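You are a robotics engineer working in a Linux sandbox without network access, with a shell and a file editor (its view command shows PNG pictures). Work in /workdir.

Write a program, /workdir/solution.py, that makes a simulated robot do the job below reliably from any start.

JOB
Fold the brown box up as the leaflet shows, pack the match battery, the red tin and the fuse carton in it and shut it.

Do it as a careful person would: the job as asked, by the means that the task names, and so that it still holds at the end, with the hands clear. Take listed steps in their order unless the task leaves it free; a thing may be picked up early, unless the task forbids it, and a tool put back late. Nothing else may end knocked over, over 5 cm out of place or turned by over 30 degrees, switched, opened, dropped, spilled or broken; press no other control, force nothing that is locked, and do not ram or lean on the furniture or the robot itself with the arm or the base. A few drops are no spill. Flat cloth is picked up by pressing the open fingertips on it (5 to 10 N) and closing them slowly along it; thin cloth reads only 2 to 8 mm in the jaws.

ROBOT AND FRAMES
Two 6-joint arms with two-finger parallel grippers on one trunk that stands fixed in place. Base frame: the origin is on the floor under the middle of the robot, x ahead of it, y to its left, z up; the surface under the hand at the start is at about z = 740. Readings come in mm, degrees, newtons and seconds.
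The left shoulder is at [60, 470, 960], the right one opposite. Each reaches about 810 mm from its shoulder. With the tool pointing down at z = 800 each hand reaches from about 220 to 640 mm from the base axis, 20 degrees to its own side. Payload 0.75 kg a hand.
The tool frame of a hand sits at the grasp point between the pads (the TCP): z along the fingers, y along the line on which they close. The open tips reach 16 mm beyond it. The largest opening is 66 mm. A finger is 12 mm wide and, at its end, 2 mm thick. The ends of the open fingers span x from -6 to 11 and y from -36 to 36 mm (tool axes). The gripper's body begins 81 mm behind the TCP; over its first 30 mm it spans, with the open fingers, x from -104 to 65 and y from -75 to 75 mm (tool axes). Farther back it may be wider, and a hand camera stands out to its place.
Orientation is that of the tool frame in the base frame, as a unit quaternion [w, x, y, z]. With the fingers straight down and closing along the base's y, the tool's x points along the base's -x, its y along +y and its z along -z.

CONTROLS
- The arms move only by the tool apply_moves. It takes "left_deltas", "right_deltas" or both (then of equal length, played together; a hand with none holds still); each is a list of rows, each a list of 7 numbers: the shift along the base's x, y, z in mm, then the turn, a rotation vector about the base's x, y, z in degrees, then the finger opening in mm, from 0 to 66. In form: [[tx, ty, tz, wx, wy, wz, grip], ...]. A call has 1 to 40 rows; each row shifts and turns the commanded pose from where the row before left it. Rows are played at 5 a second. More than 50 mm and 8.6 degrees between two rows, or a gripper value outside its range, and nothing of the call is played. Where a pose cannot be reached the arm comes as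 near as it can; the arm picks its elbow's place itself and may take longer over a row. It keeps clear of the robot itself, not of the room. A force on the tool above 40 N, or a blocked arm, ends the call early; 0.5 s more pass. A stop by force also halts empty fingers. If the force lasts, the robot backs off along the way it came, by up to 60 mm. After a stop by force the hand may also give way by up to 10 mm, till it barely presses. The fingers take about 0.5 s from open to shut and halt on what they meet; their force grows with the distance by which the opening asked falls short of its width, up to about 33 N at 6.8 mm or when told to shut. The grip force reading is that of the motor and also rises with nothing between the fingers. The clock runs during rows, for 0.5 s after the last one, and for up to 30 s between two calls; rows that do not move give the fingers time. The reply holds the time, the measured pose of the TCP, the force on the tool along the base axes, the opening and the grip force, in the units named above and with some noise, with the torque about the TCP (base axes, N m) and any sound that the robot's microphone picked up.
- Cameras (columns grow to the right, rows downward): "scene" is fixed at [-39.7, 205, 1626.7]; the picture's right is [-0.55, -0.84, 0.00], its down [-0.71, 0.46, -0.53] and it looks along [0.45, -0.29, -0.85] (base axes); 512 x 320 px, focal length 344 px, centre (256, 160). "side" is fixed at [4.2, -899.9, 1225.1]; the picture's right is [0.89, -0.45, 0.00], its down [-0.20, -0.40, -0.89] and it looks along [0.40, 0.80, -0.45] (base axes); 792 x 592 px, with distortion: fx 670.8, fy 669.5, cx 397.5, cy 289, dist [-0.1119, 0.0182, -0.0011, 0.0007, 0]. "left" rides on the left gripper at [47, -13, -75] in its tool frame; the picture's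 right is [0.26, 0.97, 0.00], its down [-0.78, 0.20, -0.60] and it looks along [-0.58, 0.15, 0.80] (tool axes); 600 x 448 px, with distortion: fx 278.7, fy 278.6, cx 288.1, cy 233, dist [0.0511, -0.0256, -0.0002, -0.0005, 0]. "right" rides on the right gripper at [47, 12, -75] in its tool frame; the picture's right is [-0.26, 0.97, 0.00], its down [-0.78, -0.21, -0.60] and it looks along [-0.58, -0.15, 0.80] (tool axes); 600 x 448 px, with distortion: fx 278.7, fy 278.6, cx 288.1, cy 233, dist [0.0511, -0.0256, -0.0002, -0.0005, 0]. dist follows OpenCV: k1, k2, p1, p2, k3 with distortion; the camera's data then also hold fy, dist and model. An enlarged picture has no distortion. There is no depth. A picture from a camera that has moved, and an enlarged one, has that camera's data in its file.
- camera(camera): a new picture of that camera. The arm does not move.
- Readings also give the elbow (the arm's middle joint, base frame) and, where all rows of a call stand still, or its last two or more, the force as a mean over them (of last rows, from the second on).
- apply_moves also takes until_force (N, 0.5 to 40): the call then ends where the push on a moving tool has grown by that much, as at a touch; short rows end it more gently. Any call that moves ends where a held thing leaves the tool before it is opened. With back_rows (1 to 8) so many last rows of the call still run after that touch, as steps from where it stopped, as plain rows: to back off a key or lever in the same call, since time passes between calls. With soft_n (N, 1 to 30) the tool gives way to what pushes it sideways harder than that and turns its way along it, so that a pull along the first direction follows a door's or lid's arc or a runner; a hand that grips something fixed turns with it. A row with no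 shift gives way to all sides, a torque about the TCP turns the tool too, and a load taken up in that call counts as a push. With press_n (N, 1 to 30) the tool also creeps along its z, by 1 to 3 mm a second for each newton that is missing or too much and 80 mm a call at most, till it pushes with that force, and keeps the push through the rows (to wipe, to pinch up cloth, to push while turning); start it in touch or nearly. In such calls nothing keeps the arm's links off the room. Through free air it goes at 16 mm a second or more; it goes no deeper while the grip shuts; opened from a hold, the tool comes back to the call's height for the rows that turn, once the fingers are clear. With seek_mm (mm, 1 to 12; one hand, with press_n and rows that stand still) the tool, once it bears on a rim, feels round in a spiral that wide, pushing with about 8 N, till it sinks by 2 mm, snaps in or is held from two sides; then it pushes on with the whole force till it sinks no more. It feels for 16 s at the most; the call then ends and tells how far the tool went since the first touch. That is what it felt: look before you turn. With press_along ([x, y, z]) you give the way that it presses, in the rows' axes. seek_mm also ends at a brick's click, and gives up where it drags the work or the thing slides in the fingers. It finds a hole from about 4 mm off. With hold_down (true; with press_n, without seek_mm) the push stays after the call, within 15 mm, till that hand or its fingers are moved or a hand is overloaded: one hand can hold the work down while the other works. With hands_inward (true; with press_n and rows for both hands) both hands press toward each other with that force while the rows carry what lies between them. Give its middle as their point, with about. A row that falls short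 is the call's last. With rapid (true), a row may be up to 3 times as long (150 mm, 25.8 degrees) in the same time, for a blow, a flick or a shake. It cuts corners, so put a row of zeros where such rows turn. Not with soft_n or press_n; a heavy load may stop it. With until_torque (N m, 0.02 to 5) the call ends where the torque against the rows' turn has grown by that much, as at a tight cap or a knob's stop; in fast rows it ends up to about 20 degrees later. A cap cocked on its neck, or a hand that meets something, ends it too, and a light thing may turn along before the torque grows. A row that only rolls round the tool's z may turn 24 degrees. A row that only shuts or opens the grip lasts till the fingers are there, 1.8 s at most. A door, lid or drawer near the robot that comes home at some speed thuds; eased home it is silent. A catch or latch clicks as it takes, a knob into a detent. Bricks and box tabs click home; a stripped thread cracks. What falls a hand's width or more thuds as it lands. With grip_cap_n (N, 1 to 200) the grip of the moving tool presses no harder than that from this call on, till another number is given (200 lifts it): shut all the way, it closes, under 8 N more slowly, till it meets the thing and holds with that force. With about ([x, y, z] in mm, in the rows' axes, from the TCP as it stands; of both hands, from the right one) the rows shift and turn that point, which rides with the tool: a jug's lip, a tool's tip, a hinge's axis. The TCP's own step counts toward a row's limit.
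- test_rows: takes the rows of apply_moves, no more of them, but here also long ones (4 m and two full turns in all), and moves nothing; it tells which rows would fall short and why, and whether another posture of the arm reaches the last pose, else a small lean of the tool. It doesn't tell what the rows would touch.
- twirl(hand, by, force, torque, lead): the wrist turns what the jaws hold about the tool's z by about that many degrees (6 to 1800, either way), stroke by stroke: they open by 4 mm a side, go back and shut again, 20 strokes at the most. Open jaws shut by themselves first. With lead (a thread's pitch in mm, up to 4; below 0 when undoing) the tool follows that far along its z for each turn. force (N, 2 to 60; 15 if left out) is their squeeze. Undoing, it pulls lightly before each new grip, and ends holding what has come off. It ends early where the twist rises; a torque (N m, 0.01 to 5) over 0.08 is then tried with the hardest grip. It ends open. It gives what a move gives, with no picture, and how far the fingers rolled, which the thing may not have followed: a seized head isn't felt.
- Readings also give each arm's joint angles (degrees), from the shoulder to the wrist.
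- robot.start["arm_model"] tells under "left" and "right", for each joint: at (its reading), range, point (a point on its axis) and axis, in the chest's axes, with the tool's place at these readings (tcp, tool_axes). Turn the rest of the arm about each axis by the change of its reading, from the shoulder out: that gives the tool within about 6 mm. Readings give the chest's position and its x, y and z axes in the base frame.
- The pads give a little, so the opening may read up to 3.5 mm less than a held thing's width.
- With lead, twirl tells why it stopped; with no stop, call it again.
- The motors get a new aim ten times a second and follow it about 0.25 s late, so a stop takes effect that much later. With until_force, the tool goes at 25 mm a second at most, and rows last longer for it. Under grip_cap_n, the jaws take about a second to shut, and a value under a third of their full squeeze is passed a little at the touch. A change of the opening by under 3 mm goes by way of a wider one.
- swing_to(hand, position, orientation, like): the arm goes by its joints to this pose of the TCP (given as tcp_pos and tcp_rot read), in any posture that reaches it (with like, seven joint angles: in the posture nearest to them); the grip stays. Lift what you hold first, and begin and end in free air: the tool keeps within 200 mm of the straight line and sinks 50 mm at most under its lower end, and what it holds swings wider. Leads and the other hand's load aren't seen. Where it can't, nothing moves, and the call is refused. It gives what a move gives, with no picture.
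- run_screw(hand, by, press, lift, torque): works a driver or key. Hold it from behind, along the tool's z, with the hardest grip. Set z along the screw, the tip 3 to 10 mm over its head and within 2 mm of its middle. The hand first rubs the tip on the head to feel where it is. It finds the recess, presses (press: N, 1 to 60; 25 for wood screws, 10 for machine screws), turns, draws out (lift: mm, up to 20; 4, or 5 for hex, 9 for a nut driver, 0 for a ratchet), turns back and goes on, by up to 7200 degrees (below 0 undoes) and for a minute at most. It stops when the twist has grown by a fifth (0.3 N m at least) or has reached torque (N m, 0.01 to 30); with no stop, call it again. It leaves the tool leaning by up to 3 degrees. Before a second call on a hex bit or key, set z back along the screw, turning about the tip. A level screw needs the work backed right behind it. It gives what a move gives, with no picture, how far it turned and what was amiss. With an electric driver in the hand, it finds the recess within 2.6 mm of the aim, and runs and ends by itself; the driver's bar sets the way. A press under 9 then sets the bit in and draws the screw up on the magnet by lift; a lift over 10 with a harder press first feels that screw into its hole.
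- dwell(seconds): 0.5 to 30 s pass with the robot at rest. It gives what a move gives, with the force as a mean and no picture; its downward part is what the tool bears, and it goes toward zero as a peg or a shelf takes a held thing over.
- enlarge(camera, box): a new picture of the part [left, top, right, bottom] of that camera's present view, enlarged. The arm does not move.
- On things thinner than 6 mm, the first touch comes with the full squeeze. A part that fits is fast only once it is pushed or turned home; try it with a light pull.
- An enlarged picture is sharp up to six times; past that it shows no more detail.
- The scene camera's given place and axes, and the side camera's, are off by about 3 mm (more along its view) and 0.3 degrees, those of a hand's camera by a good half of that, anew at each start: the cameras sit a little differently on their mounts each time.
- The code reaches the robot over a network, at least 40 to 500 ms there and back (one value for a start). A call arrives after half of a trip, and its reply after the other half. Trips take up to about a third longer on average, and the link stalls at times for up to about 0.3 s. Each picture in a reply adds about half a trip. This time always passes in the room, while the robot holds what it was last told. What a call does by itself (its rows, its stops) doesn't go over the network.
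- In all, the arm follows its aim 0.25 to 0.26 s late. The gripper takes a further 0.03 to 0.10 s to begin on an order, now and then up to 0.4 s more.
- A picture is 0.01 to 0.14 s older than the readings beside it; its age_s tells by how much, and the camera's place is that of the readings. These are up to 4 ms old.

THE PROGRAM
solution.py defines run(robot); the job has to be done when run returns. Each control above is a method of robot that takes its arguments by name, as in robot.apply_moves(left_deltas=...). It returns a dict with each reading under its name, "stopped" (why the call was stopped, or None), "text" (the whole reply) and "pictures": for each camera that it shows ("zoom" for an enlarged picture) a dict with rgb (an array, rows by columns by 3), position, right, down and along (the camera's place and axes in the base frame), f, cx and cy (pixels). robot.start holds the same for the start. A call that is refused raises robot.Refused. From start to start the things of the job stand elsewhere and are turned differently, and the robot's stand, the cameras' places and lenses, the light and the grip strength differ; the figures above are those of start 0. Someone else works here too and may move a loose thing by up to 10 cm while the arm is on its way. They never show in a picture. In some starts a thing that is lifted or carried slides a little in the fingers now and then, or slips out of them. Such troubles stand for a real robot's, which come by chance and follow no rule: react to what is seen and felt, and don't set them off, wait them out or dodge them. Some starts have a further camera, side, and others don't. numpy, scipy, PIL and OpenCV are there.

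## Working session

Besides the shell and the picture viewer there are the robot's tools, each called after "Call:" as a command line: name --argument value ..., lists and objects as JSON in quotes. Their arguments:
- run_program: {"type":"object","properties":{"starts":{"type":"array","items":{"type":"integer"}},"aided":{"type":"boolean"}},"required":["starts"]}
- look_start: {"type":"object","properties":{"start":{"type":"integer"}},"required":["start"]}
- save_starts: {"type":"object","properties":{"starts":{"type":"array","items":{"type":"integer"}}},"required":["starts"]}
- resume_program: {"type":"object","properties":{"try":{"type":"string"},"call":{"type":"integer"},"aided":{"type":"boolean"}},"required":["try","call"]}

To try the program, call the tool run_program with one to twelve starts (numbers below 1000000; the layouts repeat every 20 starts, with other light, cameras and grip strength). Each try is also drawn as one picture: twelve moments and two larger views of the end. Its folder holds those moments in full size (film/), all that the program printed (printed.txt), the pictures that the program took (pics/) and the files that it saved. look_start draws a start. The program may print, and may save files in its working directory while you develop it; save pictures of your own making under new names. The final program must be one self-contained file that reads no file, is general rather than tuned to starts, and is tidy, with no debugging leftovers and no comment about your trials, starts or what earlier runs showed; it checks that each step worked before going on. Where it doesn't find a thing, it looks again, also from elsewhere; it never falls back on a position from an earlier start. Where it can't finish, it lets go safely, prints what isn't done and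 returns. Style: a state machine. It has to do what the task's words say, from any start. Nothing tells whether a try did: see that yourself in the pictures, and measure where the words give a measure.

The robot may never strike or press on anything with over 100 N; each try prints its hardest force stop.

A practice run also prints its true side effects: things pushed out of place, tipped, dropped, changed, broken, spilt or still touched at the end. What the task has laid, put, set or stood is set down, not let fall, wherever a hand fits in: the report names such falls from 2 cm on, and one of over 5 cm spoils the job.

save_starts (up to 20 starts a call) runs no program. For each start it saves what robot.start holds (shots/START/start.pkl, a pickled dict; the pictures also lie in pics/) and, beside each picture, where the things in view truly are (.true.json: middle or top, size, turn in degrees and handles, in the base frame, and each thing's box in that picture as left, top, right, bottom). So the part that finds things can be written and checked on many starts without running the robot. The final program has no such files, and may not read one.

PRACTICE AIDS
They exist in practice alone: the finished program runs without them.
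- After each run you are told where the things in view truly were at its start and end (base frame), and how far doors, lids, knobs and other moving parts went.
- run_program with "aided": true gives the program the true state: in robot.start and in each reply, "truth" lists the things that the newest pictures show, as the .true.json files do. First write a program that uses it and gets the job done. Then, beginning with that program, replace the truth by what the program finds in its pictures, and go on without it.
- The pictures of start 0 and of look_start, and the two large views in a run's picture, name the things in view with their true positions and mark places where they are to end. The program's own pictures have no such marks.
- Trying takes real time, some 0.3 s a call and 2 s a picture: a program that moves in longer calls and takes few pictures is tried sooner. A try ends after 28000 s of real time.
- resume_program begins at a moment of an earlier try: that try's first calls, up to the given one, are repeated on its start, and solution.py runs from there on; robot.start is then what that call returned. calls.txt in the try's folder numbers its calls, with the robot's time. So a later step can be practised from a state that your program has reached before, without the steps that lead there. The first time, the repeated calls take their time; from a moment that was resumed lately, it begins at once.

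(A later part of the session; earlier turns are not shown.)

```bash
cd /workdir; cat src/e_fold.py
```

```text
# ---------------------------------------------------------------- folding

FRONT = ("front", "top", "inner")
LYING = 30.0      # below this angle only friction can lift a panel's edge


class Crease:
    """One hand at a panel whose parent lies flat on the table.

    The inner fingertip stands in the crease and holds the parent down, while the hand rolls
    about it and the outer finger takes the panel's edge along. The card springs back after
    each roll, but less far, so that the next bite is deeper.
    """

    def __init__(self, hand, box, name, along=0.0):
        panel = PANELS[name]
        self.hand, self.length = hand, panel.length
        self.out = box.way(*panel.outward)
        self.axis = np.cross(Z, self.out)
        self.line = box.at(*panel.pivot, CARD) + along * self.axis
        self.straight = hand.easiest(self.line + self.out * self.length / 2, upright(self.axis))
        self.side = np.sign(self.straight[:, 1] @ self.out)
        self.table = box.centre[2]

    def turn(self, roll):
        return turn_by(-roll * self.axis) @ self.straight

    def inner(self, gap):
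        return TIP - self.side * (gap / 2 + 2) * Y

    def outer(self, gap):
        return TIP + self.side * gap / 2 * Y

    @property
    def anchor(self):
        return self.hand.at(self.inner(self.hand.gap))

    def roll(self, angle, press, drag=0, twist=0, grip=None, swing=2, **options):
        goal = Goal(self.anchor, self.turn(angle), grip, -press * Z - drag * self.out,
                    -twist * self.axis, self.inner(self.hand.gap))
        done = self.hand.bear(goal, swing=swing, **options)
        self.note("roll")  #D
        return done

    def spread(self, gap, press, **options):
        """Open or close the fingers while the inner tip stays where it stands."""
        count = int(np.ceil(abs(gap - self.hand.gap) / 9))
        gaps = np.linspace(self.hand.gap, gap, count + 1)[1:]
        done = self.hand.bear(*[Goal(self.anchor, None, g, -press * Z, tool=self.inner(g))
                                for g in gaps], **options)
        self.note("spread")  #D
        return done

    def land(self, rest, confirm):
        """Stand the inner tip on the parent, with the outer one over the table beyond the edge."""
        hand, reach = self.hand, self.length * cos(rest)
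        gap = min(OPEN, reach + 22)
        flat, inner, outer = -atan2(CARD, gap), self.inner(gap), self.outer(gap)
        spot = self.line - (gap + 4 - reach) / 2 * self.out
        turn = self.turn(flat - 2.5 if rest < LYING else flat + 2.5)
        hand.travel(spot + 60 * Z, turn, gap, inner)
        confirm()
        hand.settle(spot + 9 * Z, turn, inner)
        if rest < LYING:
            hand.push(Goal(spot + 2 * Z, tool=inner), Goal(force=-14 * Z, tool=outer, rows=2))
            self.table = hand.at(outer)[2]
            self.note("table")  #D
        hand.push(Goal(spot, self.turn(flat + 2.5), tool=inner, rows=2),
                  Goal(force=-14 * Z, tool=inner, rows=2))
        hand.bear(Goal(self.anchor, self.turn(flat + 2.5), force=-14 * Z, tool=inner, rows=2))
        self.note("landed")  #D

    def holds_edge(self, gap):
        return self.hand.gap > gap - 9 and self.hand.squeeze > 5

    def break_in(self, top=50):
        """The first roll, from the flat, where friction alone holds the edge."""
        hand, gap, wide = self.hand, self.length - 2.5, self.hand.gap
        drop = self.anchor[2] - self.table - .3
        flat = -atan2(CARD - .3, gap) - atan2(drop - CARD + .3, wide)
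        lowered = 2.5 - atan2(CARD, wide)
        for _ in range(3):
            above = hand.at(self.outer(wide))[2] - self.table
            if above > .8:
                lowered -= atan2(above, wide)
                hand.push(Goal(None, self.turn(lowered), None, -14 * Z, tool=self.inner(wide)))
                self.note("lowered")  #D
        lowered -= atan2(CARD, gap) - atan2(CARD, wide)
        hand.push(Goal(None, self.turn(lowered), gap, -14 * Z, bearing=self.inner(gap), rows=2))
        self.note("bite")  #D
        if hand.gap > self.length + .5:
            eased = Goal(force=-6 * Z, bearing=self.inner(gap))
            hand.push(eased, eased)
            self.note("eased")  #D
        self.roll(flat, 26, drag=3)
        self.roll(flat + 2, 26, drag=4, twist=.1, grip=gap - 12, grip_cap_n=15)
        self.roll(flat + 9.5, 26, drag=7, twist=.3, swing=1.5)
        if self.holds_edge(gap):
            self.roll(22, 26, drag=7, twist=.4, swing=1.6, grip_cap_n=22)
        if self.holds_edge(gap):
            self.roll(top, 22, drag=5, twist=.3, swing=3)
        return self.holds_edge(gap)

    def let_back(self):
        """Let the panel spring back, and stand astride it again."""
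        self.spread(self.length + 7, 14, grip_cap_n=FULL_GRIP)
        self.roll(-1, 14, swing=5)

    def stand_up(self, bitten):
        """From astride a panel that stands off the table to a deep pinch on it."""
        hand, steep = self.hand, self.length * cos(44) - 4
        if bitten:
            self.let_back()
        for _ in range(3):
            self.spread(steep, 18, grip_cap_n=20)
            if hand.gap < steep + 2.5:
                self.spread(0, 10, grip_cap_n=26)
                hand.push(Goal(force=-10 * Z, rows=2))
                self.note("pinch")  #D
                if hand.gap < 12:
                    return hand.pinches
            self.roll(49, 18, drag=3, twist=.3, grip=hand.gap - 8, swing=3.5, grip_cap_n=18)
            self.let_back()
        return False

    def overbend(self, roll, seconds):
        """With a deep pinch, bend the panel past the upright and bring it back."""
        hand, height = self.hand, 6
        foot = hand.at()
        hand.push(Goal(foot, grip=12), grip_cap_n=FULL_GRIP)
        hand.push(Goal(foot + height * Z, self.turn(0)), Goal(grip=0, rows=2), friction=True)
        self.note("deep")  #D
        foot = hand.at() - height * Z

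        def bent(angle, **load):
            return Goal(foot + height * (cos(angle) * Z - sin(angle) * self.out), self.turn(angle),
                        **load)

        hand.push(*[bent(roll * part, force=-3 * Z, torque=-.3 * self.axis)
                    for part in (.25, .5, .75, 1)], swing=4, friction=True)
        hand.stay(seconds)
        self.note("over")  #D
        hand.push(*[bent(roll * part) for part in (.66, .33, 0)], friction=True)
        self.note("back")  #D

    def squash(self, angle, force):
        """From astride the upright panel, stand the inner tip well inside and press the panel over."""
        hand, inset, wide = self.hand, self.length + 2, self.inner(OPEN)
        foot = vec(*hand.at()[:2], self.line[2])
        spot = foot - inset * self.out
        hand.bear(Goal(foot + 7 * Z, self.turn(0), rows=2), Goal(grip=OPEN, rows=3),
                  grip_cap_n=FULL_GRIP)
        hand.move(Goal(spot + 6 * Z, self.turn(2), tool=wide, rows=2))
        hand.push(Goal(spot, tool=wide), Goal(force=-18 * Z, tool=wide, rows=2))
        self.note("wide")  #D
        anchor = self.anchor
        hinge = anchor + (inset - 2) * self.out - CARD / 2 * Z

        def on_panel(a, radius=None):
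            radius = radius or inset * sin(min(a - 85, 44))
            return (hinge + radius * (cos(a) * self.out + sin(a) * Z)
                    + CARD / 2 * (sin(a) * self.out - cos(a) * Z))

        def anchored(a, press=18, rows=1):
            span = on_panel(a) - anchor
            gap = norm(span) - 2
            return Goal(anchor, self.turn(max(2, atan2(span[2], span @ self.out))), gap, -press * Z,
                        tool=self.inner(gap), rows=rows)

        hand.bear(Goal(anchor, None, 58, -18 * Z, tool=self.inner(58)),
                  *[anchored(a) for a in (95, 110, 120, 130)], swing=4, persist=True)
        self.note("130")  #D
        hand.push(*[anchored(a, force, 2) for a in (137, 144, 151)], persist=True)
        self.note("151")  #D
        hinge = hinge + (hand.at(self.outer(hand.gap)) - on_panel(151)) * [1, 1, 0]
        hand.push(*[Goal(on_panel(a), self.turn(1.1 * (177 - a)), 22, -force * Z, tool=self.outer(22), rows=2)
                    for a in np.arange(158, angle + 1, 5.6)], swing=4, persist=True)
        self.note("squashed")  #D
        hand.bear(*[Goal(on_panel(a, 32), self.turn(roll), 16, tool=self.outer(16), rows=2)
                    for a, roll in ((135, 36), (115, 20), (95, 3))], persist=True)
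        self.note("back")  #D

    def pinch(self, rest, height, confirm=lambda: None):
        """Take hold of a panel that stands, which also sets it upright."""
        hand, lean = self.hand, self.length * cos(rest) / 2 * self.out
        hand.travel(self.line + lean + 70 * Z, self.turn(0), 50)
        confirm()
        hand.settle(self.line + lean + 58 * Z, self.turn(0), within=4)
        hand.move(Goal(self.line + lean + height * Z), Goal(self.line + height * Z, grip=20),
                  Goal(grip=0, rows=2), step=20)
        self.note("pinched")  #D
        return hand.pinches

    def hauled(self, box, there, height, lean):
        """The goal for a pinch on this wall that draws the box to another place."""
        point = self.line + height * (cos(lean) * Z - sin(lean) * self.out)
        return Goal(there.at(*box.local(point)), about_z(there.yaw - box.yaw) @ self.turn(lean))

    def leave(self):
        self.hand.let_go(max(44, self.hand.gap), 2)
        self.hand.rise(self.line[2] + 75)
        self.note("left")  #D


def twist_ear(hand, box, name, most=164):
    """Pinch an ear from above and swing it in, well past the square. Tells the angle that it keeps."""
    across, along = np.sign(PANELS[name].pivot)
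    radius, height, rest = 48, 30, box.angle[name]
    hinge = box.at(102.5 * across, 83 * along, height)

    def swung(angle, flip, lift=0, **more):
        way = box.way(-across * sin(angle), along * cos(angle))
        return Goal(hinge + radius * way + lift * Z, upright(flip * way), **more)

    def winding(flip):
        goals = [swung(angle, flip) for angle in np.linspace(-6, most, 10)]
        return abs(np.unwrap([hand.solve(goal.point, goal.turn)[5] for goal in goals], period=360)).max()

    def holds():
        return hand.pinches and hand.gap < CARD + 1.5

    flip = min((1, -1), key=winding)
    first = swung(rest - 4, flip)
    hand.travel(first.point + 32 * Z, first.turn, 44)
    hand.settle(first.point + 28 * Z, first.turn, within=3)
    hand.move(first, step=14)
    hand.settle(first.point, first.turn, within=4)
    hand.push(Goal(grip=20), Goal(grip=0, rows=2))
    note("held", hand)  #D
    angle = rest
    for stop in (80, 125, most):
        if holds() and stop > angle:
            rest = max(rest, .7 * (angle - 24))
            hand.move(*[swung(a, flip, 2) for a in np.linspace(angle, stop, 6)[1:]], swing=7.5)
            angle = stop
            note("twisted", hand)  #D
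    if holds():
        rest = 88
        hand.move(*[swung(a, flip, 1) for a in (135, 120, 105, 92)], swing=7.5)
    hand.move(Goal(grip=22, rows=2))
    hand.rise(hinge[2] + 45)
    note("let go", hand)  #D
    return rest


def press_on(hand, spot, turn, gap, force, confirm=lambda: None):
    """Stand both fingertips on a spot and press."""
    hand.travel(spot + 30 * Z - 35 * turn[:, 2], turn, gap)
    confirm()
    hand.settle(spot + 12 * Z, turn, within=3)
    hand.push(Goal(spot + Z), Goal(force=-force * Z, rows=2))
    note("pressed", hand)  #D


def pin(hand, spot, toward, lean, gap):
    press_on(hand, spot, leaning(upright(toward), toward, lean), gap, 20)


def drag(hand, shift, force):
    """Draw the thing that the fingertips press on along the table."""
    first, turn = hand.at(), hand.actual(hand.aim)[1]
    stages = int(np.ceil(norm(shift) / 70))
    for part in [*(np.arange(stages) + 1) / stages, 1]:
        here = hand.at()
        way = (first + shift * part - here) * [1, 1, 0]
        if norm(way) > 5:
            push = force * (.4 * unit(way) - Z)
            hand.bear(Goal(here, force=push, rows=2), Goal(here + way, turn, force=push),
                      step=10, friction=True)
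            note("dragged", hand)  #D
    hand.bear(Goal(hand.at(), force=-.6 * force * Z, rows=2))
    hand.let_go()
    hand.rise(first[2] + 65)


class Roll:
    """The left hand rolls the front wall over the ears, and the right one presses its tabs home."""

    ALONG = 52
    # The angles of the front, top and inner wall, the outer finger's height, the push down and inward.
    # The front wall stays short of upright until the inner one has drawn the side walls in by their ears.
    WAY_OVER = [((72, 4, 60), 44, 0, 1), ((80, 6, 62), 41, 0, 2), ((83, 7, 72), 38, 0, 1),
                ((83, 9, 91), 33, 5, 0), ((83, 12, 104), 25, 8, 0), ((83, 14, 114), 16, 12, 0),
                ((85, 16, 120), 14, 12, 1), ((87, 24, 123), 14, 11, 1), ((89, 35, 124), 14, 9, 1),
                ((90, 47, 123), 14, 7, 1), ((90, 58, 122), 14, 6, 0)]

    def __init__(self, link, box):
        self.link, self.left, self.right, self.box = link, link.left, link.right, box
        self.out = box.way(0, 1)
        self.straight = self.left.easiest(box.at(0, 86, 20), upright(box.way(1, 0)))
        self.side = np.sign(self.straight[:, 1] @ self.out)

    def on(self, angles, name, v):
        return self.box.bent(**dict(zip(FRONT, angles))).on(name, self.ALONG, v, 0)

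    def bearing(self, angles):
        """Where the finger nearer the box's middle bears on the inner wall.

        While it alone lifts the front wall, it grips only if it bears near the crease.
        """
        return self.on(angles, "inner", np.interp(angles[0], (60, 70, 90), (170, 187, 185)))

    def pushing(self, angles, lean, gap, force=(0, 0, 0), rows=1):
        return Goal(self.bearing(angles), leaning(self.straight, -self.out, lean), gap,
                    force, tool=TIP - self.side * gap / 2 * Y, rows=rows)

    def astride(self, angles, height, down, inward):
        span = self.on(angles, "front", 86.5 + height) - self.bearing(angles)
        gap = norm(span) + np.interp(sum(angles), (180, 200, 215, 240), (0, 2, 2, -2))
        return self.pushing(angles, atan2(-span[2], span @ self.out), gap, -down * Z - inward * self.out, 3)

    def push_up(self):
        """Get under the inner wall from behind, and push the front wall up by it."""
        hand, rest = self.left, vec(*[self.box.angle[name] for name in FRONT])

        def lean(angles):
            return np.clip(176 - sum(angles), 12, 42)

        first, slope = self.pushing(rest, lean(rest), 0), max(90, rest.sum())
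        behind = first.point + 18 * (sin(slope) * self.out - cos(slope) * Z)
        if not hand.travel(behind - 30 * first.turn[:, 2], first.turn, 0, first.tool):
            raise Trouble("the way to the inner wall is blocked")
        hand.settle(behind, first.turn, first.tool, within=2.5)
        note("behind", hand, first.tool)  #D
        hand.move(first, step=5)
        way = [(front, 9, max(rest[1:].sum(), np.interp(front, (0, 13, 32), (58, 77, 90))) - 9)
               for front in np.linspace(rest[0] + 2, max(59, rest[0] + 6), 12)]
        gaps = np.interp(range(12), (3, 11), (0, OPEN))
        for part in np.split(np.arange(12), 3):
            hand.move(*[self.pushing(way[i], lean(way[i]), gaps[i]) for i in part], step=5, swing=3)
            note("up", hand, self.pushing(way[0], 0, hand.gap).tool); say("     plan", np.round(way[part[-1]]), self.box.local(self.bearing(way[part[-1]])))  #D
        hand.move(self.pushing(way[-1], 42, OPEN), swing=4)
        note("behind the front", hand, self.pushing(way[0], 0, hand.gap).tool)  #D

    def roll_over(self):
        """Tells whether the fingers close on the doubled wall."""
        for goal in self.WAY_OVER:
            self.left.push(self.astride(*goal), persist=True)
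            note("roll", self.left, self.pushing(goal[0], 0, self.left.gap).tool); say("     plan", goal, self.box.local(self.astride(*goal).point))  #D
        self.left.push(Goal(grip=0, rows=3))
        note("rolled", self.left)  #D
        return 4 < self.left.gap < 14

    def lock(self):
        """Tells whether the tabs clicked home."""
        left, right, clicks = self.left, self.right, self.link.clicks
        spot, turn = self.box.at(-86, 82, 57), leaning(upright(self.out), self.out, 20)
        right.move(Goal(self.box.at(-92, -35, 85), turn, 10), Goal(spot + 20 * Z))
        right.settle(spot + 8 * Z, turn)
        left.push(Goal(grip=0, rows=5), grip_cap_n=9)
        right.push(Goal(spot))

        def press(force):
            right.bear(Goal(vec(*spot[:2], right.at()[2]), turn, force=-25 * Z, rows=2))
            right.push(Goal(force=-force * Z), Goal(force=-force * Z, rows=2))
            note(f"press {force}", right)  #D

        def draw():
            left.bear(Goal(left.at() - 3 * Z, force=-16 * Z, rows=3))
            note("draw", left)  #D

        for force in (36, 42, 50, 58):
            press(force)
            if self.link.clicks == clicks and force < 50:
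                draw()
            if self.link.clicks > clicks:     # the tabs take a little before the wall's top lies level
                for _ in range(2):
                    press(38)
                    draw()
                break
        right.let_go(rise=10)
        right.rise(TABLE + 110)
        return self.link.clicks > clicks
```

```bash
cd /workdir; cat src/c_arm.py; cat src/z_dev.py
```

```text
# ---------------------------------------------------------------- arms

JOINTS = [0, 1, 3, 4, 5, 6]                               # the readings that belong to real joints
JOINT_RANGE = vec([-175, 175], [-104, 69], [22, 178], [-175, 175], [-105, 124], [-172, 172])
JOINT_SLACK = vec(.15, .65, .42, .2, .3, .22)             # how far friction lets a joint trail
JOINT_STIFFNESS = vec(90, 330, 300, 35, 150, 10)          # N m per radian
UPPER_ARM, FOREARM, WRIST = vec(59.55, 0, 300), 300.0, 200.0
TIP = vec(2.5, 0, 16)                                     # between the fingertips, in tool axes
OPEN = 66.0
FULL_GRIP = 200

# A hand's errors: of its joint readings, of its shoulder's place, of its camera's place and aim,
# and the pixels by which its pictures make the card look wider.
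OFFSETS, STAND, MOUNT, AIM, BLOOM = slice(0, 6), slice(6, 9), slice(9, 12), slice(12, 15), 15
ERROR_SPREAD = vec(1.2, .7, .7, 3, 3, 3, 6, 6, 2, 1.2, 1.2, 2, .25, .25, .1, 1)


@dataclass
class Goal:
    """The tool's point `tool` at `point`; what is left out stays as it is.

    The tool then pushes with `force` at its point `bearing` and twists with `torque` (N m).
    """
    point: np.ndarray = None
    turn: np.ndarray = None
    grip: float = None
    force: np.ndarray = (0, 0, 0)
    torque: np.ndarray = (0, 0, 0)
    tool: np.ndarray = tuple(TIP)
    bearing: np.ndarray = None
    rows: int = 1


class Arm:
    """Kinematics and elasticity of one arm."""

    def __init__(self, name, model, chest):
        self.name = name
        self.sign = 1 if name == "right" else -1
        self.shoulder = chest + vec(*model["point"][0][:2], 0)

    def chain(self, q):
        """The tool's place and turn, and a point and the axis of each joint."""
        s = self.sign
        waist = about_z(s * q[0])
        elbow = self.shoulder + waist @ about_y(q[1]) @ UPPER_ARM
        forearm = waist @ about_y(q[1] + q[2])
        wrist = elbow + FOREARM * forearm[:, 2]
        rolled = forearm @ about_z(s * q[3])
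        turn = rolled @ about_y(q[4]) @ about_z(s * q[5])
        points = np.array([self.shoulder, self.shoulder, elbow, wrist, wrist, wrist])
        axes = np.array([s * Z, waist[:, 1], waist[:, 1], s * forearm[:, 2], rolled[:, 1],
                         s * turn[:, 2]])
        return wrist + WRIST * turn[:, 2], turn, points, axes

    def forward(self, q):
        return self.chain(q)[:2]

    def inverse(self, place, turn):
        """The joint angles for a pose of the TCP, or None where it is too far."""
        d = place - WRIST * turn[:, 2] - self.shoulder
        upper, crook = norm(UPPER_ARM), atan2(UPPER_ARM[0], UPPER_ARM[2])
        c = (d @ d - upper ** 2 - FOREARM ** 2) / (2 * upper * FOREARM)
        if abs(c) > 1:
            return None
        bend, waist = np.degrees(np.arccos(c)), atan2(d[1], d[0])
        lift = (atan2(norm(d[:2]), d[2]) - crook
                - atan2(FOREARM * sin(bend), upper + FOREARM * cos(bend)))
        m = (about_z(waist) @ about_y(lift + bend + crook)).T @ turn
        return vec(self.sign * waist, lift, bend + crook, self.sign * atan2(m[1, 2], m[0, 2]),
                   atan2(norm(m[:2, 2]), m[2, 2]), self.sign * atan2(m[2, 1], -m[2, 0]))

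    def give(self, q, point, force, torque):
        """By how much the joints' aims must lead to push and twist like this at a point."""
        _, _, points, axes = self.chain(q)
        moments = np.cross((point - points) / 1000, force) + torque
        return np.degrees((axes * moments).sum(1) / JOINT_STIFFNESS)


class Hand(Arm):
    """Moves one arm, allowing for its joints' offsets, softness and friction."""

    def __init__(self, link, name):
        start = link.robot.start
        super().__init__(name, start["arm_model"][name], vec(*start["chest position"]).round(-1))
        self.link = link
        self.errors = np.zeros(len(ERROR_SPREAD))
        self.grip = min(OPEN, self.gap)
        self.run = np.zeros(6)            # each joint's last travel in one direction
        self.aim = self.strain = self.lead = self.command = None
        self.reckon(self.load())

    def reading(self, what):
        return self.link.reply[f"{self.name}_{what}"]

    @property
    def gap(self):
        return self.reading("finger_gap")

    @property
    def squeeze(self):
        return self.reading("gripper_force")

    @property
    def pinches(self):
        """Whether there is card between the shut fingers."""
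        return .8 < self.gap < 12

    @property
    def force(self):
        return vec(*self.reading("force"))

    @property
    def read_pose(self):
        w, x, y, z = self.reading("tcp_rot")
        return vec(*self.reading("tcp_pos")), Rotation.from_quat([x, y, z, w]).as_matrix()

    @property
    def joints(self):
        read = vec(*self.reading("joint angles"))[JOINTS]
        finer = self.inverse(*self.read_pose)
        return finer if finer is not None and abs(finer - read).max() < 1.5 else read

    def actual(self, joints, errors=None):
        """Where the tool truly is at these joint readings."""
        errors = self.errors if errors is None else errors
        place, turn = self.forward(joints + errors[OFFSETS])
        return place + errors[STAND], turn

    def solve(self, point, turn, tool=TIP):
        """The joint readings at which the tool's point truly lies there, or None."""
        q = self.inverse(point - turn @ tool - self.errors[STAND], turn)
        return None if q is None else q - self.errors[OFFSETS]

    @property
    def pose(self):
        return self.actual(self.joints)

    def at(self, tool=TIP):
        place, turn = self.pose
        return place + turn @ tool

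    def load(self):
        """How far the joints' aims lead them, going by the force reading."""
        q = self.joints
        return self.give(q, self.forward(q)[0], -self.force, -vec(*self.reading("torque")))

    def reckon(self, lead, strain=0):
        """Take the arm to be where it reads, its aim leading by friction and strain."""
        self.aim, self.lead, self.strain = self.joints, lead + np.zeros(6), strain + np.zeros(6)
        self.command = self.aim + self.lead + self.strain

    @staticmethod
    def leeway(q):
        """How far the joints are from the ends of their ranges, and the elbow from straight."""
        return -np.inf if q is None else min(*(q - JOINT_RANGE[:, 0]), *(JOINT_RANGE[:, 1] - q))

    def reaches(self, point, turn, margin=3, tool=TIP):
        return self.leeway(self.solve(point, turn, tool)) > margin

    def leaned_to_reach(self, points, turn, tool=TIP):
        """The turn, tipped away from the shoulder by as much as it takes to reach all points."""
        away = (np.mean(points, 0) - self.shoulder) * [1, 1, 0]
        for angle in range(0, 55, 3):
            tipped = self.easiest(points[0], leaning(turn, away, angle))
            if all(self.reaches(point, tipped, 6, tool) for point in points):
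                return tipped
        raise Trouble(f"the {self.name} hand cannot reach {np.round(points[0])}")

    def steps(self, goal, step, swing):
        """Joint readings on the way to a goal: a straight way, where the joints' ranges allow it."""
        q0 = self.aim
        place, turn0 = self.actual(q0)
        point0 = place + turn0 @ goal.tool
        point1 = point0 if goal.point is None else goal.point
        turn1 = turn0 if goal.turn is None else goal.turn
        q1 = self.solve(point1, turn1, goal.tool)
        if q1 is None:
            raise Trouble(f"the {self.name} hand cannot reach {np.round(point1)}")
        change = turn_vector(turn1 @ turn0.T)
        wide = min(abs(q1[5] - q0[5]), abs(q1[5] - q0[5] + q1[3] - q0[3])) > 100
        angle = max(norm(change), abs(q1[5] - q0[5]) if wide else 0)
        count = int(max(goal.rows, np.ceil(norm(point1 - point0) / step), np.ceil(angle / swing)))
        parts = np.arange(1, count + 1) / count
        by_joints = q0 + (q1 - q0) * parts[:, None]
        straight = [self.solve(point0 + (point1 - point0) * part,
                               self.actual(q)[1] if wide else turn_by(change * part) @ turn0, goal.tool)
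                    for part, q in zip(parts, by_joints)]
        margin = min(2, self.leeway(q0), self.leeway(q1)) - 1
        return zip(parts, straight if all(self.leeway(q) > margin for q in straight) else by_joints)

    def rows(self, goals, step, swing, friction, pace):
        """The rows for some goals, and for each row the goal that it serves."""
        rows, owners = [], []
        place, turn = self.forward(self.command)
        self.run = np.zeros(6)
        for number, goal in enumerate(goals):
            self.grip = self.grip if goal.grip is None else float(np.clip(goal.grip, 0, OPEN))
            bearing = goal.tool if goal.bearing is None else goal.bearing
            strain0, lead0 = self.strain, self.lead
            for part, aim in self.steps(goal, step, swing):
                q = aim + self.errors[OFFSETS]
                tcp, axes = self.forward(q)
                wanted = self.give(q, tcp + axes @ bearing, vec(*goal.force), vec(*goal.torque))
                strain = strain0 + (wanted - strain0) * part
                change = aim + strain - self.aim - self.strain
                self.run = np.where(self.run * change < 0, change, self.run + change)
                if friction:
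                    self.lead = np.clip(self.lead + 8 * change,
                                        np.minimum(-JOINT_SLACK, .7 * self.lead),
                                        np.maximum(JOINT_SLACK, .7 * self.lead))
                else:
                    self.lead = lead0 * (1 - part)
                self.aim, self.strain, self.command = aim, strain, aim + strain + self.lead
                next_place, next_turn = self.forward(self.command)
                shift, change = next_place - place, turn_vector(next_turn @ turn.T)
                count = int(max(1, np.ceil(norm(shift) / 49 / pace), np.ceil(norm(change) / 8.5 / pace)))
                rows += [[*(shift / count).tolist(), *(change / count).tolist(), self.grip]] * count
                owners += [number] * count
                place, turn = next_place, next_turn
        return rows, owners

    def push(self, *goals, step=30, swing=6, friction=False, persist=False, **options):
        """Go on from the last goal, in touch with something. Tells whether all rows ran.

        With `persist`, a panel that slides out of the fingers does not end the move.
        """
        for _ in range(16):
            rows, owners = self.rows(goals, step, swing, friction, 2 if options.get("rapid") else 1)
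            played = self.link.play(self, rows, **options)
            if played == len(rows):
                return True
            self.reckon(self.load())
            if not (persist and self.link.lost_hold):
                break
            goals = goals[owners[played]:]
        return False

    def bear(self, *goals, **options):
        """Like push, but from where the tool is and with the force that it feels now."""
        self.reckon(0, self.load())
        return self.push(*goals, **options)

    def move(self, *goals, **options):
        """Move through free air."""
        done = self.push(*goals, friction=True, **options)
        if done:
            trailing = np.clip(self.command - self.joints, -JOINT_SLACK, JOINT_SLACK)
            self.reckon(np.where(abs(self.run) > 3 * JOINT_SLACK, JOINT_SLACK * np.sign(self.run),
                                 trailing))
        return done

    def settle(self, point, turn, tool=TIP, within=1.5):
        """Move through free air, and correct until the tool is there."""
        for _ in range(4):
            self.move(Goal(point, turn, tool=tool))
            if norm(self.at(tool) - point) < within:
                break

    def easiest(self, point, turn):
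        """Of a turn and the same one with the fingers swapped, that with the wrist less wound up."""
        def winding(choice):
            q = self.solve(point, choice)
            return np.inf if q is None else abs(q[5])
        return min(turn, turn @ about_z(180), key=winding)

    def over(self, height):
        """The goal of rising to a height, and of drawing in as far as it takes to reach that."""
        place, turn = self.actual(self.aim)
        point, home = vec(*(place + turn @ TIP)[:2], height), unit((self.shoulder - place) * [1, 1, 0])
        back = next((back for back in range(0, 100, 5) if self.reaches(point + back * home, turn, 0)), 0)
        return Goal(point + back * home)

    def rise(self, height):
        if self.at()[2] < height:
            self.reckon(self.load())
            self.move(self.over(height))

    def travel(self, point, turn, grip=None, tool=TIP):
        """Go up, across and down to a point. Tells whether the way was free."""
        clear = self.link.clear_height
        goals = [self.over(clear)] if self.at()[2] < clear - 15 else []
        goals += [Goal(vec(*point[:2], max(clear, point[2])), turn, grip, tool=tool), Goal(point, tool=tool)]
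        return self.move(*goals, step=45, swing=11, rapid=True, grip_cap_n=FULL_GRIP)

    def let_go(self, grip=None, rise=3):
        """Stop pressing, and open the fingers."""
        self.bear(Goal(self.at() + rise * Z, rows=2), Goal(grip=grip, rows=2), grip_cap_n=FULL_GRIP)

    def stay(self, seconds):
        self.link.reply = self.link.robot.dwell(seconds=seconds)


class Link:
    """The robot and its newest readings."""

    def __init__(self, robot):
        self.robot = robot
        self.reply = robot.start
        self.clear_height = TABLE + 85        # fingertips pass over the box at this height
        self.clicks = 0
        self.left, self.right = Hand(self, "left"), Hand(self, "right")

    @property
    def lost_hold(self):
        return "left the tool" in self.reply["text"]

    def play(self, hand, rows, **options):
        """Tells how many rows were done."""
        for first in range(0, len(rows), 40):
            self.reply = self.robot.apply_moves(
                **{f"{hand.name}_deltas": rows[first:first + 40]}, **options)
            self.clicks += "".join(re.findall(r"heard:.*", self.reply["text"])).count("click")
            if self.reply["stopped"] or "out of reach" in self.reply["text"]:
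                row = re.search(r"row (\d+)", self.reply["text"])
                return min(len(rows), first + int(row[1])) - 1 if row else first
        return len(rows)

import pickle, os, json, sys
np.set_printoptions(precision=1, suppress=True, linewidth=220)
TRUE={'left side':'far side','right side':'near side','left front ear':'far front ear','right front ear':'near front ear','left back ear':'far back ear','right back ear':'near back ear','front wall':'front','wall top':'top','inner wall':'inner','back wall':'back','lid':'lid','left lid wing':'far wing','right lid wing':'near wing','lid flap':'flap'}
OUT=open('dbg.txt','w'); TRACE=open('trace.pkl','wb'); DEV={'n':0,'ang':{},'job':None,'k':0,'last':{}}
def say(*a): print(*a,file=OUT,flush=True)
class Spy:
    def __init__(s,robot): s.r=robot; s.start=robot.start; s.Refused=robot.Refused; s.take(robot.start)
    def take(s,r):
        if 'clock' in r: DEV['clock']=r['clock']
        for t in r.get('truth',[]):
            if t['name'][10:] in TRUE: DEV['ang'][TRUE[t['name'][10:]]]=t['now']
            else: DEV[t['name']]=t
    def __getattr__(s,k):
        def f(**kw):
            r=getattr(s.r,k)(**kw); DEV['n']+=1; s.take(r)
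            j=DEV['job']; TRACE.write(pickle.dumps((DEV['n'],k,kw,{a:b for a,b in r.items() if a not in('pictures','truth','text')},j and [(h.command,h.aim,h.lead,h.strain) for h in (j.left,j.right)]))); TRACE.flush()
            extra=[l for l in r['text'].split('\n') if not l.startswith(('left_','right_','chest','clock','left joints','right joints','stops so far','force stops'))]
            if extra and k=='apply_moves': say('   >>',DEV['n'],' | '.join(extra)[:240])
            return r
        return f
def short(n): return ''.join(w[0] for w in n.split()) if ' ' in n else n
def state(every=False):
    if 'brown box' not in DEV: return ''
    t=DEV['brown box']; a=DEV['ang']; ch={k:v for k,v in a.items() if abs(v-(0 if every else DEV['last'].get(k,0)))>1.5}; DEV['last'].update(ch)
    return ' '.join(f'{short(k)}:{v:.0f}' for k,v in ch.items())+f" | {t['centre'][0]:.0f} {t['centre'][1]:.0f} {t['yaw']%360-180:.0f}"+(f" tilt {t['tilt']}" if t['tilt'] else '')
def note(tag,hand,tool=TIP):
    b=DEV['job'].box; say(DEV['n'],DEV.get('clock'),hand.name[0].upper(),tag,b.local(hand.at(tool)),'F',(hand.force@about_z(b.yaw)).round(),'g',hand.gap,hand.squeeze,state(),*(['load',hand.load()] if LOAD else []))
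def crease_note(s,tag):
    h=s.hand; g=h.gap; M=np.array([s.out,s.axis,Z]); z=h.pose[1][:,2]; H=s.line
    say(DEV['n'],DEV.get('clock'),' ',tag,'in',(M@(h.at(s.inner(g))-H))[::2],'out',(M@(h.at(s.outer(g))-H))[::2],'phi %.0f'%atan2(z@s.out,-z[2]),'F',(M@h.force).round(),'g',g,h.squeeze,state())
Crease.note=crease_note
def slim(v): return dict(rgb=cv2.imencode('.png',v.rgb)[1],hand=v.hand and v.hand.name,**{k:getattr(v,k,None) for k in('focal','middle','distortion','place','axes','joints')})
def keep(job,views,box,guess=None):
    DEV['k']+=1; g=guess or job.box
    pickle.dump(dict(views=[slim(v) for v in views],box=box and vars(box),guess=vars(g),loose=job.loose,errors=[h.errors for h in job.sight.hands],doubt=job.sight.doubt,truth=(DEV.get('brown box'),dict(DEV['ang']))),open(f"look{DEV['k']:02d}.pkl",'wb'))
    say(DEV['n'],DEV.get('clock'),f"LOOK {DEV['k']}",'FAILED' if not box else ' '.join(f'{short(k)}:{v:.0f}' for k,v in box.angle.items() if v)+f' | {box.centre[0]:.1f} {box.centre[1]:.1f} {box.yaw:.1f}','  TRUE',state(True))
    if guess: say('  L',job.left.errors,'\n  R',job.right.errors)
def item_note(job,it,score,view):
    t=DEV.get(it.name); DEV['k']+=1; pickle.dump(dict(views=[slim(view)],item=vars(it),errors=[h.errors for h in job.sight.hands]),open(f"item{DEV['k']:02d}.pkl",'wb'))
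    say(DEV['n'],'SPOT',DEV['k'],it.name,'%.2f'%score,it.centre,'%.0f'%wrap(it.yaw,180),*(['TRUE',t['centre'],wrap(t['yaw']+90*('batt' in it.name),180),t.get('tilt')] if t else []))
def checkpoint(job,state):
    say('=====',DEV['n'],DEV.get('clock'),state.name)
    pickle.dump(dict(state=state.name,box=vars(job.box),seen=[h.name for h in job.seen_by],loose=job.loose,items=[vars(i) for i in job.items],errors=[h.errors for h in job.sight.hands],doubt=job.sight.doubt,clear=job.link.clear_height,mount=[(job.sight.mount[h].place,job.sight.mount[h].axes) for h in job.sight.hands],cams=list(job.link.robot.start['pictures'])),open(f"cp{DEV['n']+BASE:04d}.pkl",'wb'))
    DEV.setdefault('tries',Counter())[state.name]+=1
    return state.name==STOP or (CAP and DEV['tries'][state.name]>{'MAKE_ROOM':10,'PACK':9}.get(state.name,CAP))
BASE=0; LOAD=False; CAP=4; STOP=None; RESUME=None
def run(robot):
    global BASE
    spy=Spy(robot); state=State.FIND
    if RESUME:
        BASE=RESUME[1]; C=pickle.load(open(f'/workdir/runs/{RESUME[0]}/cp{BASE:04d}.pkl','rb')); S=pickle.load(open(f"/workdir/runs/{RESUME[0]}/start.pkl",'rb'))
        r=spy.dwell(seconds=.5) if 'left_tcp_pos' not in robot.start else robot.start
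        spy.start={**S,**{k:v for k,v in r.items() if k!='pictures'}}
    pickle.dump({k:v for k,v in spy.start.items()},open('start.pkl','wb'))
    job=DEV['job']=Job(spy)
    if RESUME:
        state=State[C['state']]; job.box=Box(**C['box']); job.seen_by=[getattr(job,n) for n in C['seen']]; job.loose=C['loose']
        for i,d in zip(job.items,C['items']): i.centre,i.yaw=d['centre'],d['yaw']
        job.left.errors,job.right.errors=C['errors']; job.sight.doubt=C['doubt']; job.link.clear_height=C['clear']
        for h,m in zip(job.sight.hands,C['mount']): job.sight.mount[h].place,job.sight.mount[h].axes=m
    job.run(state)
```

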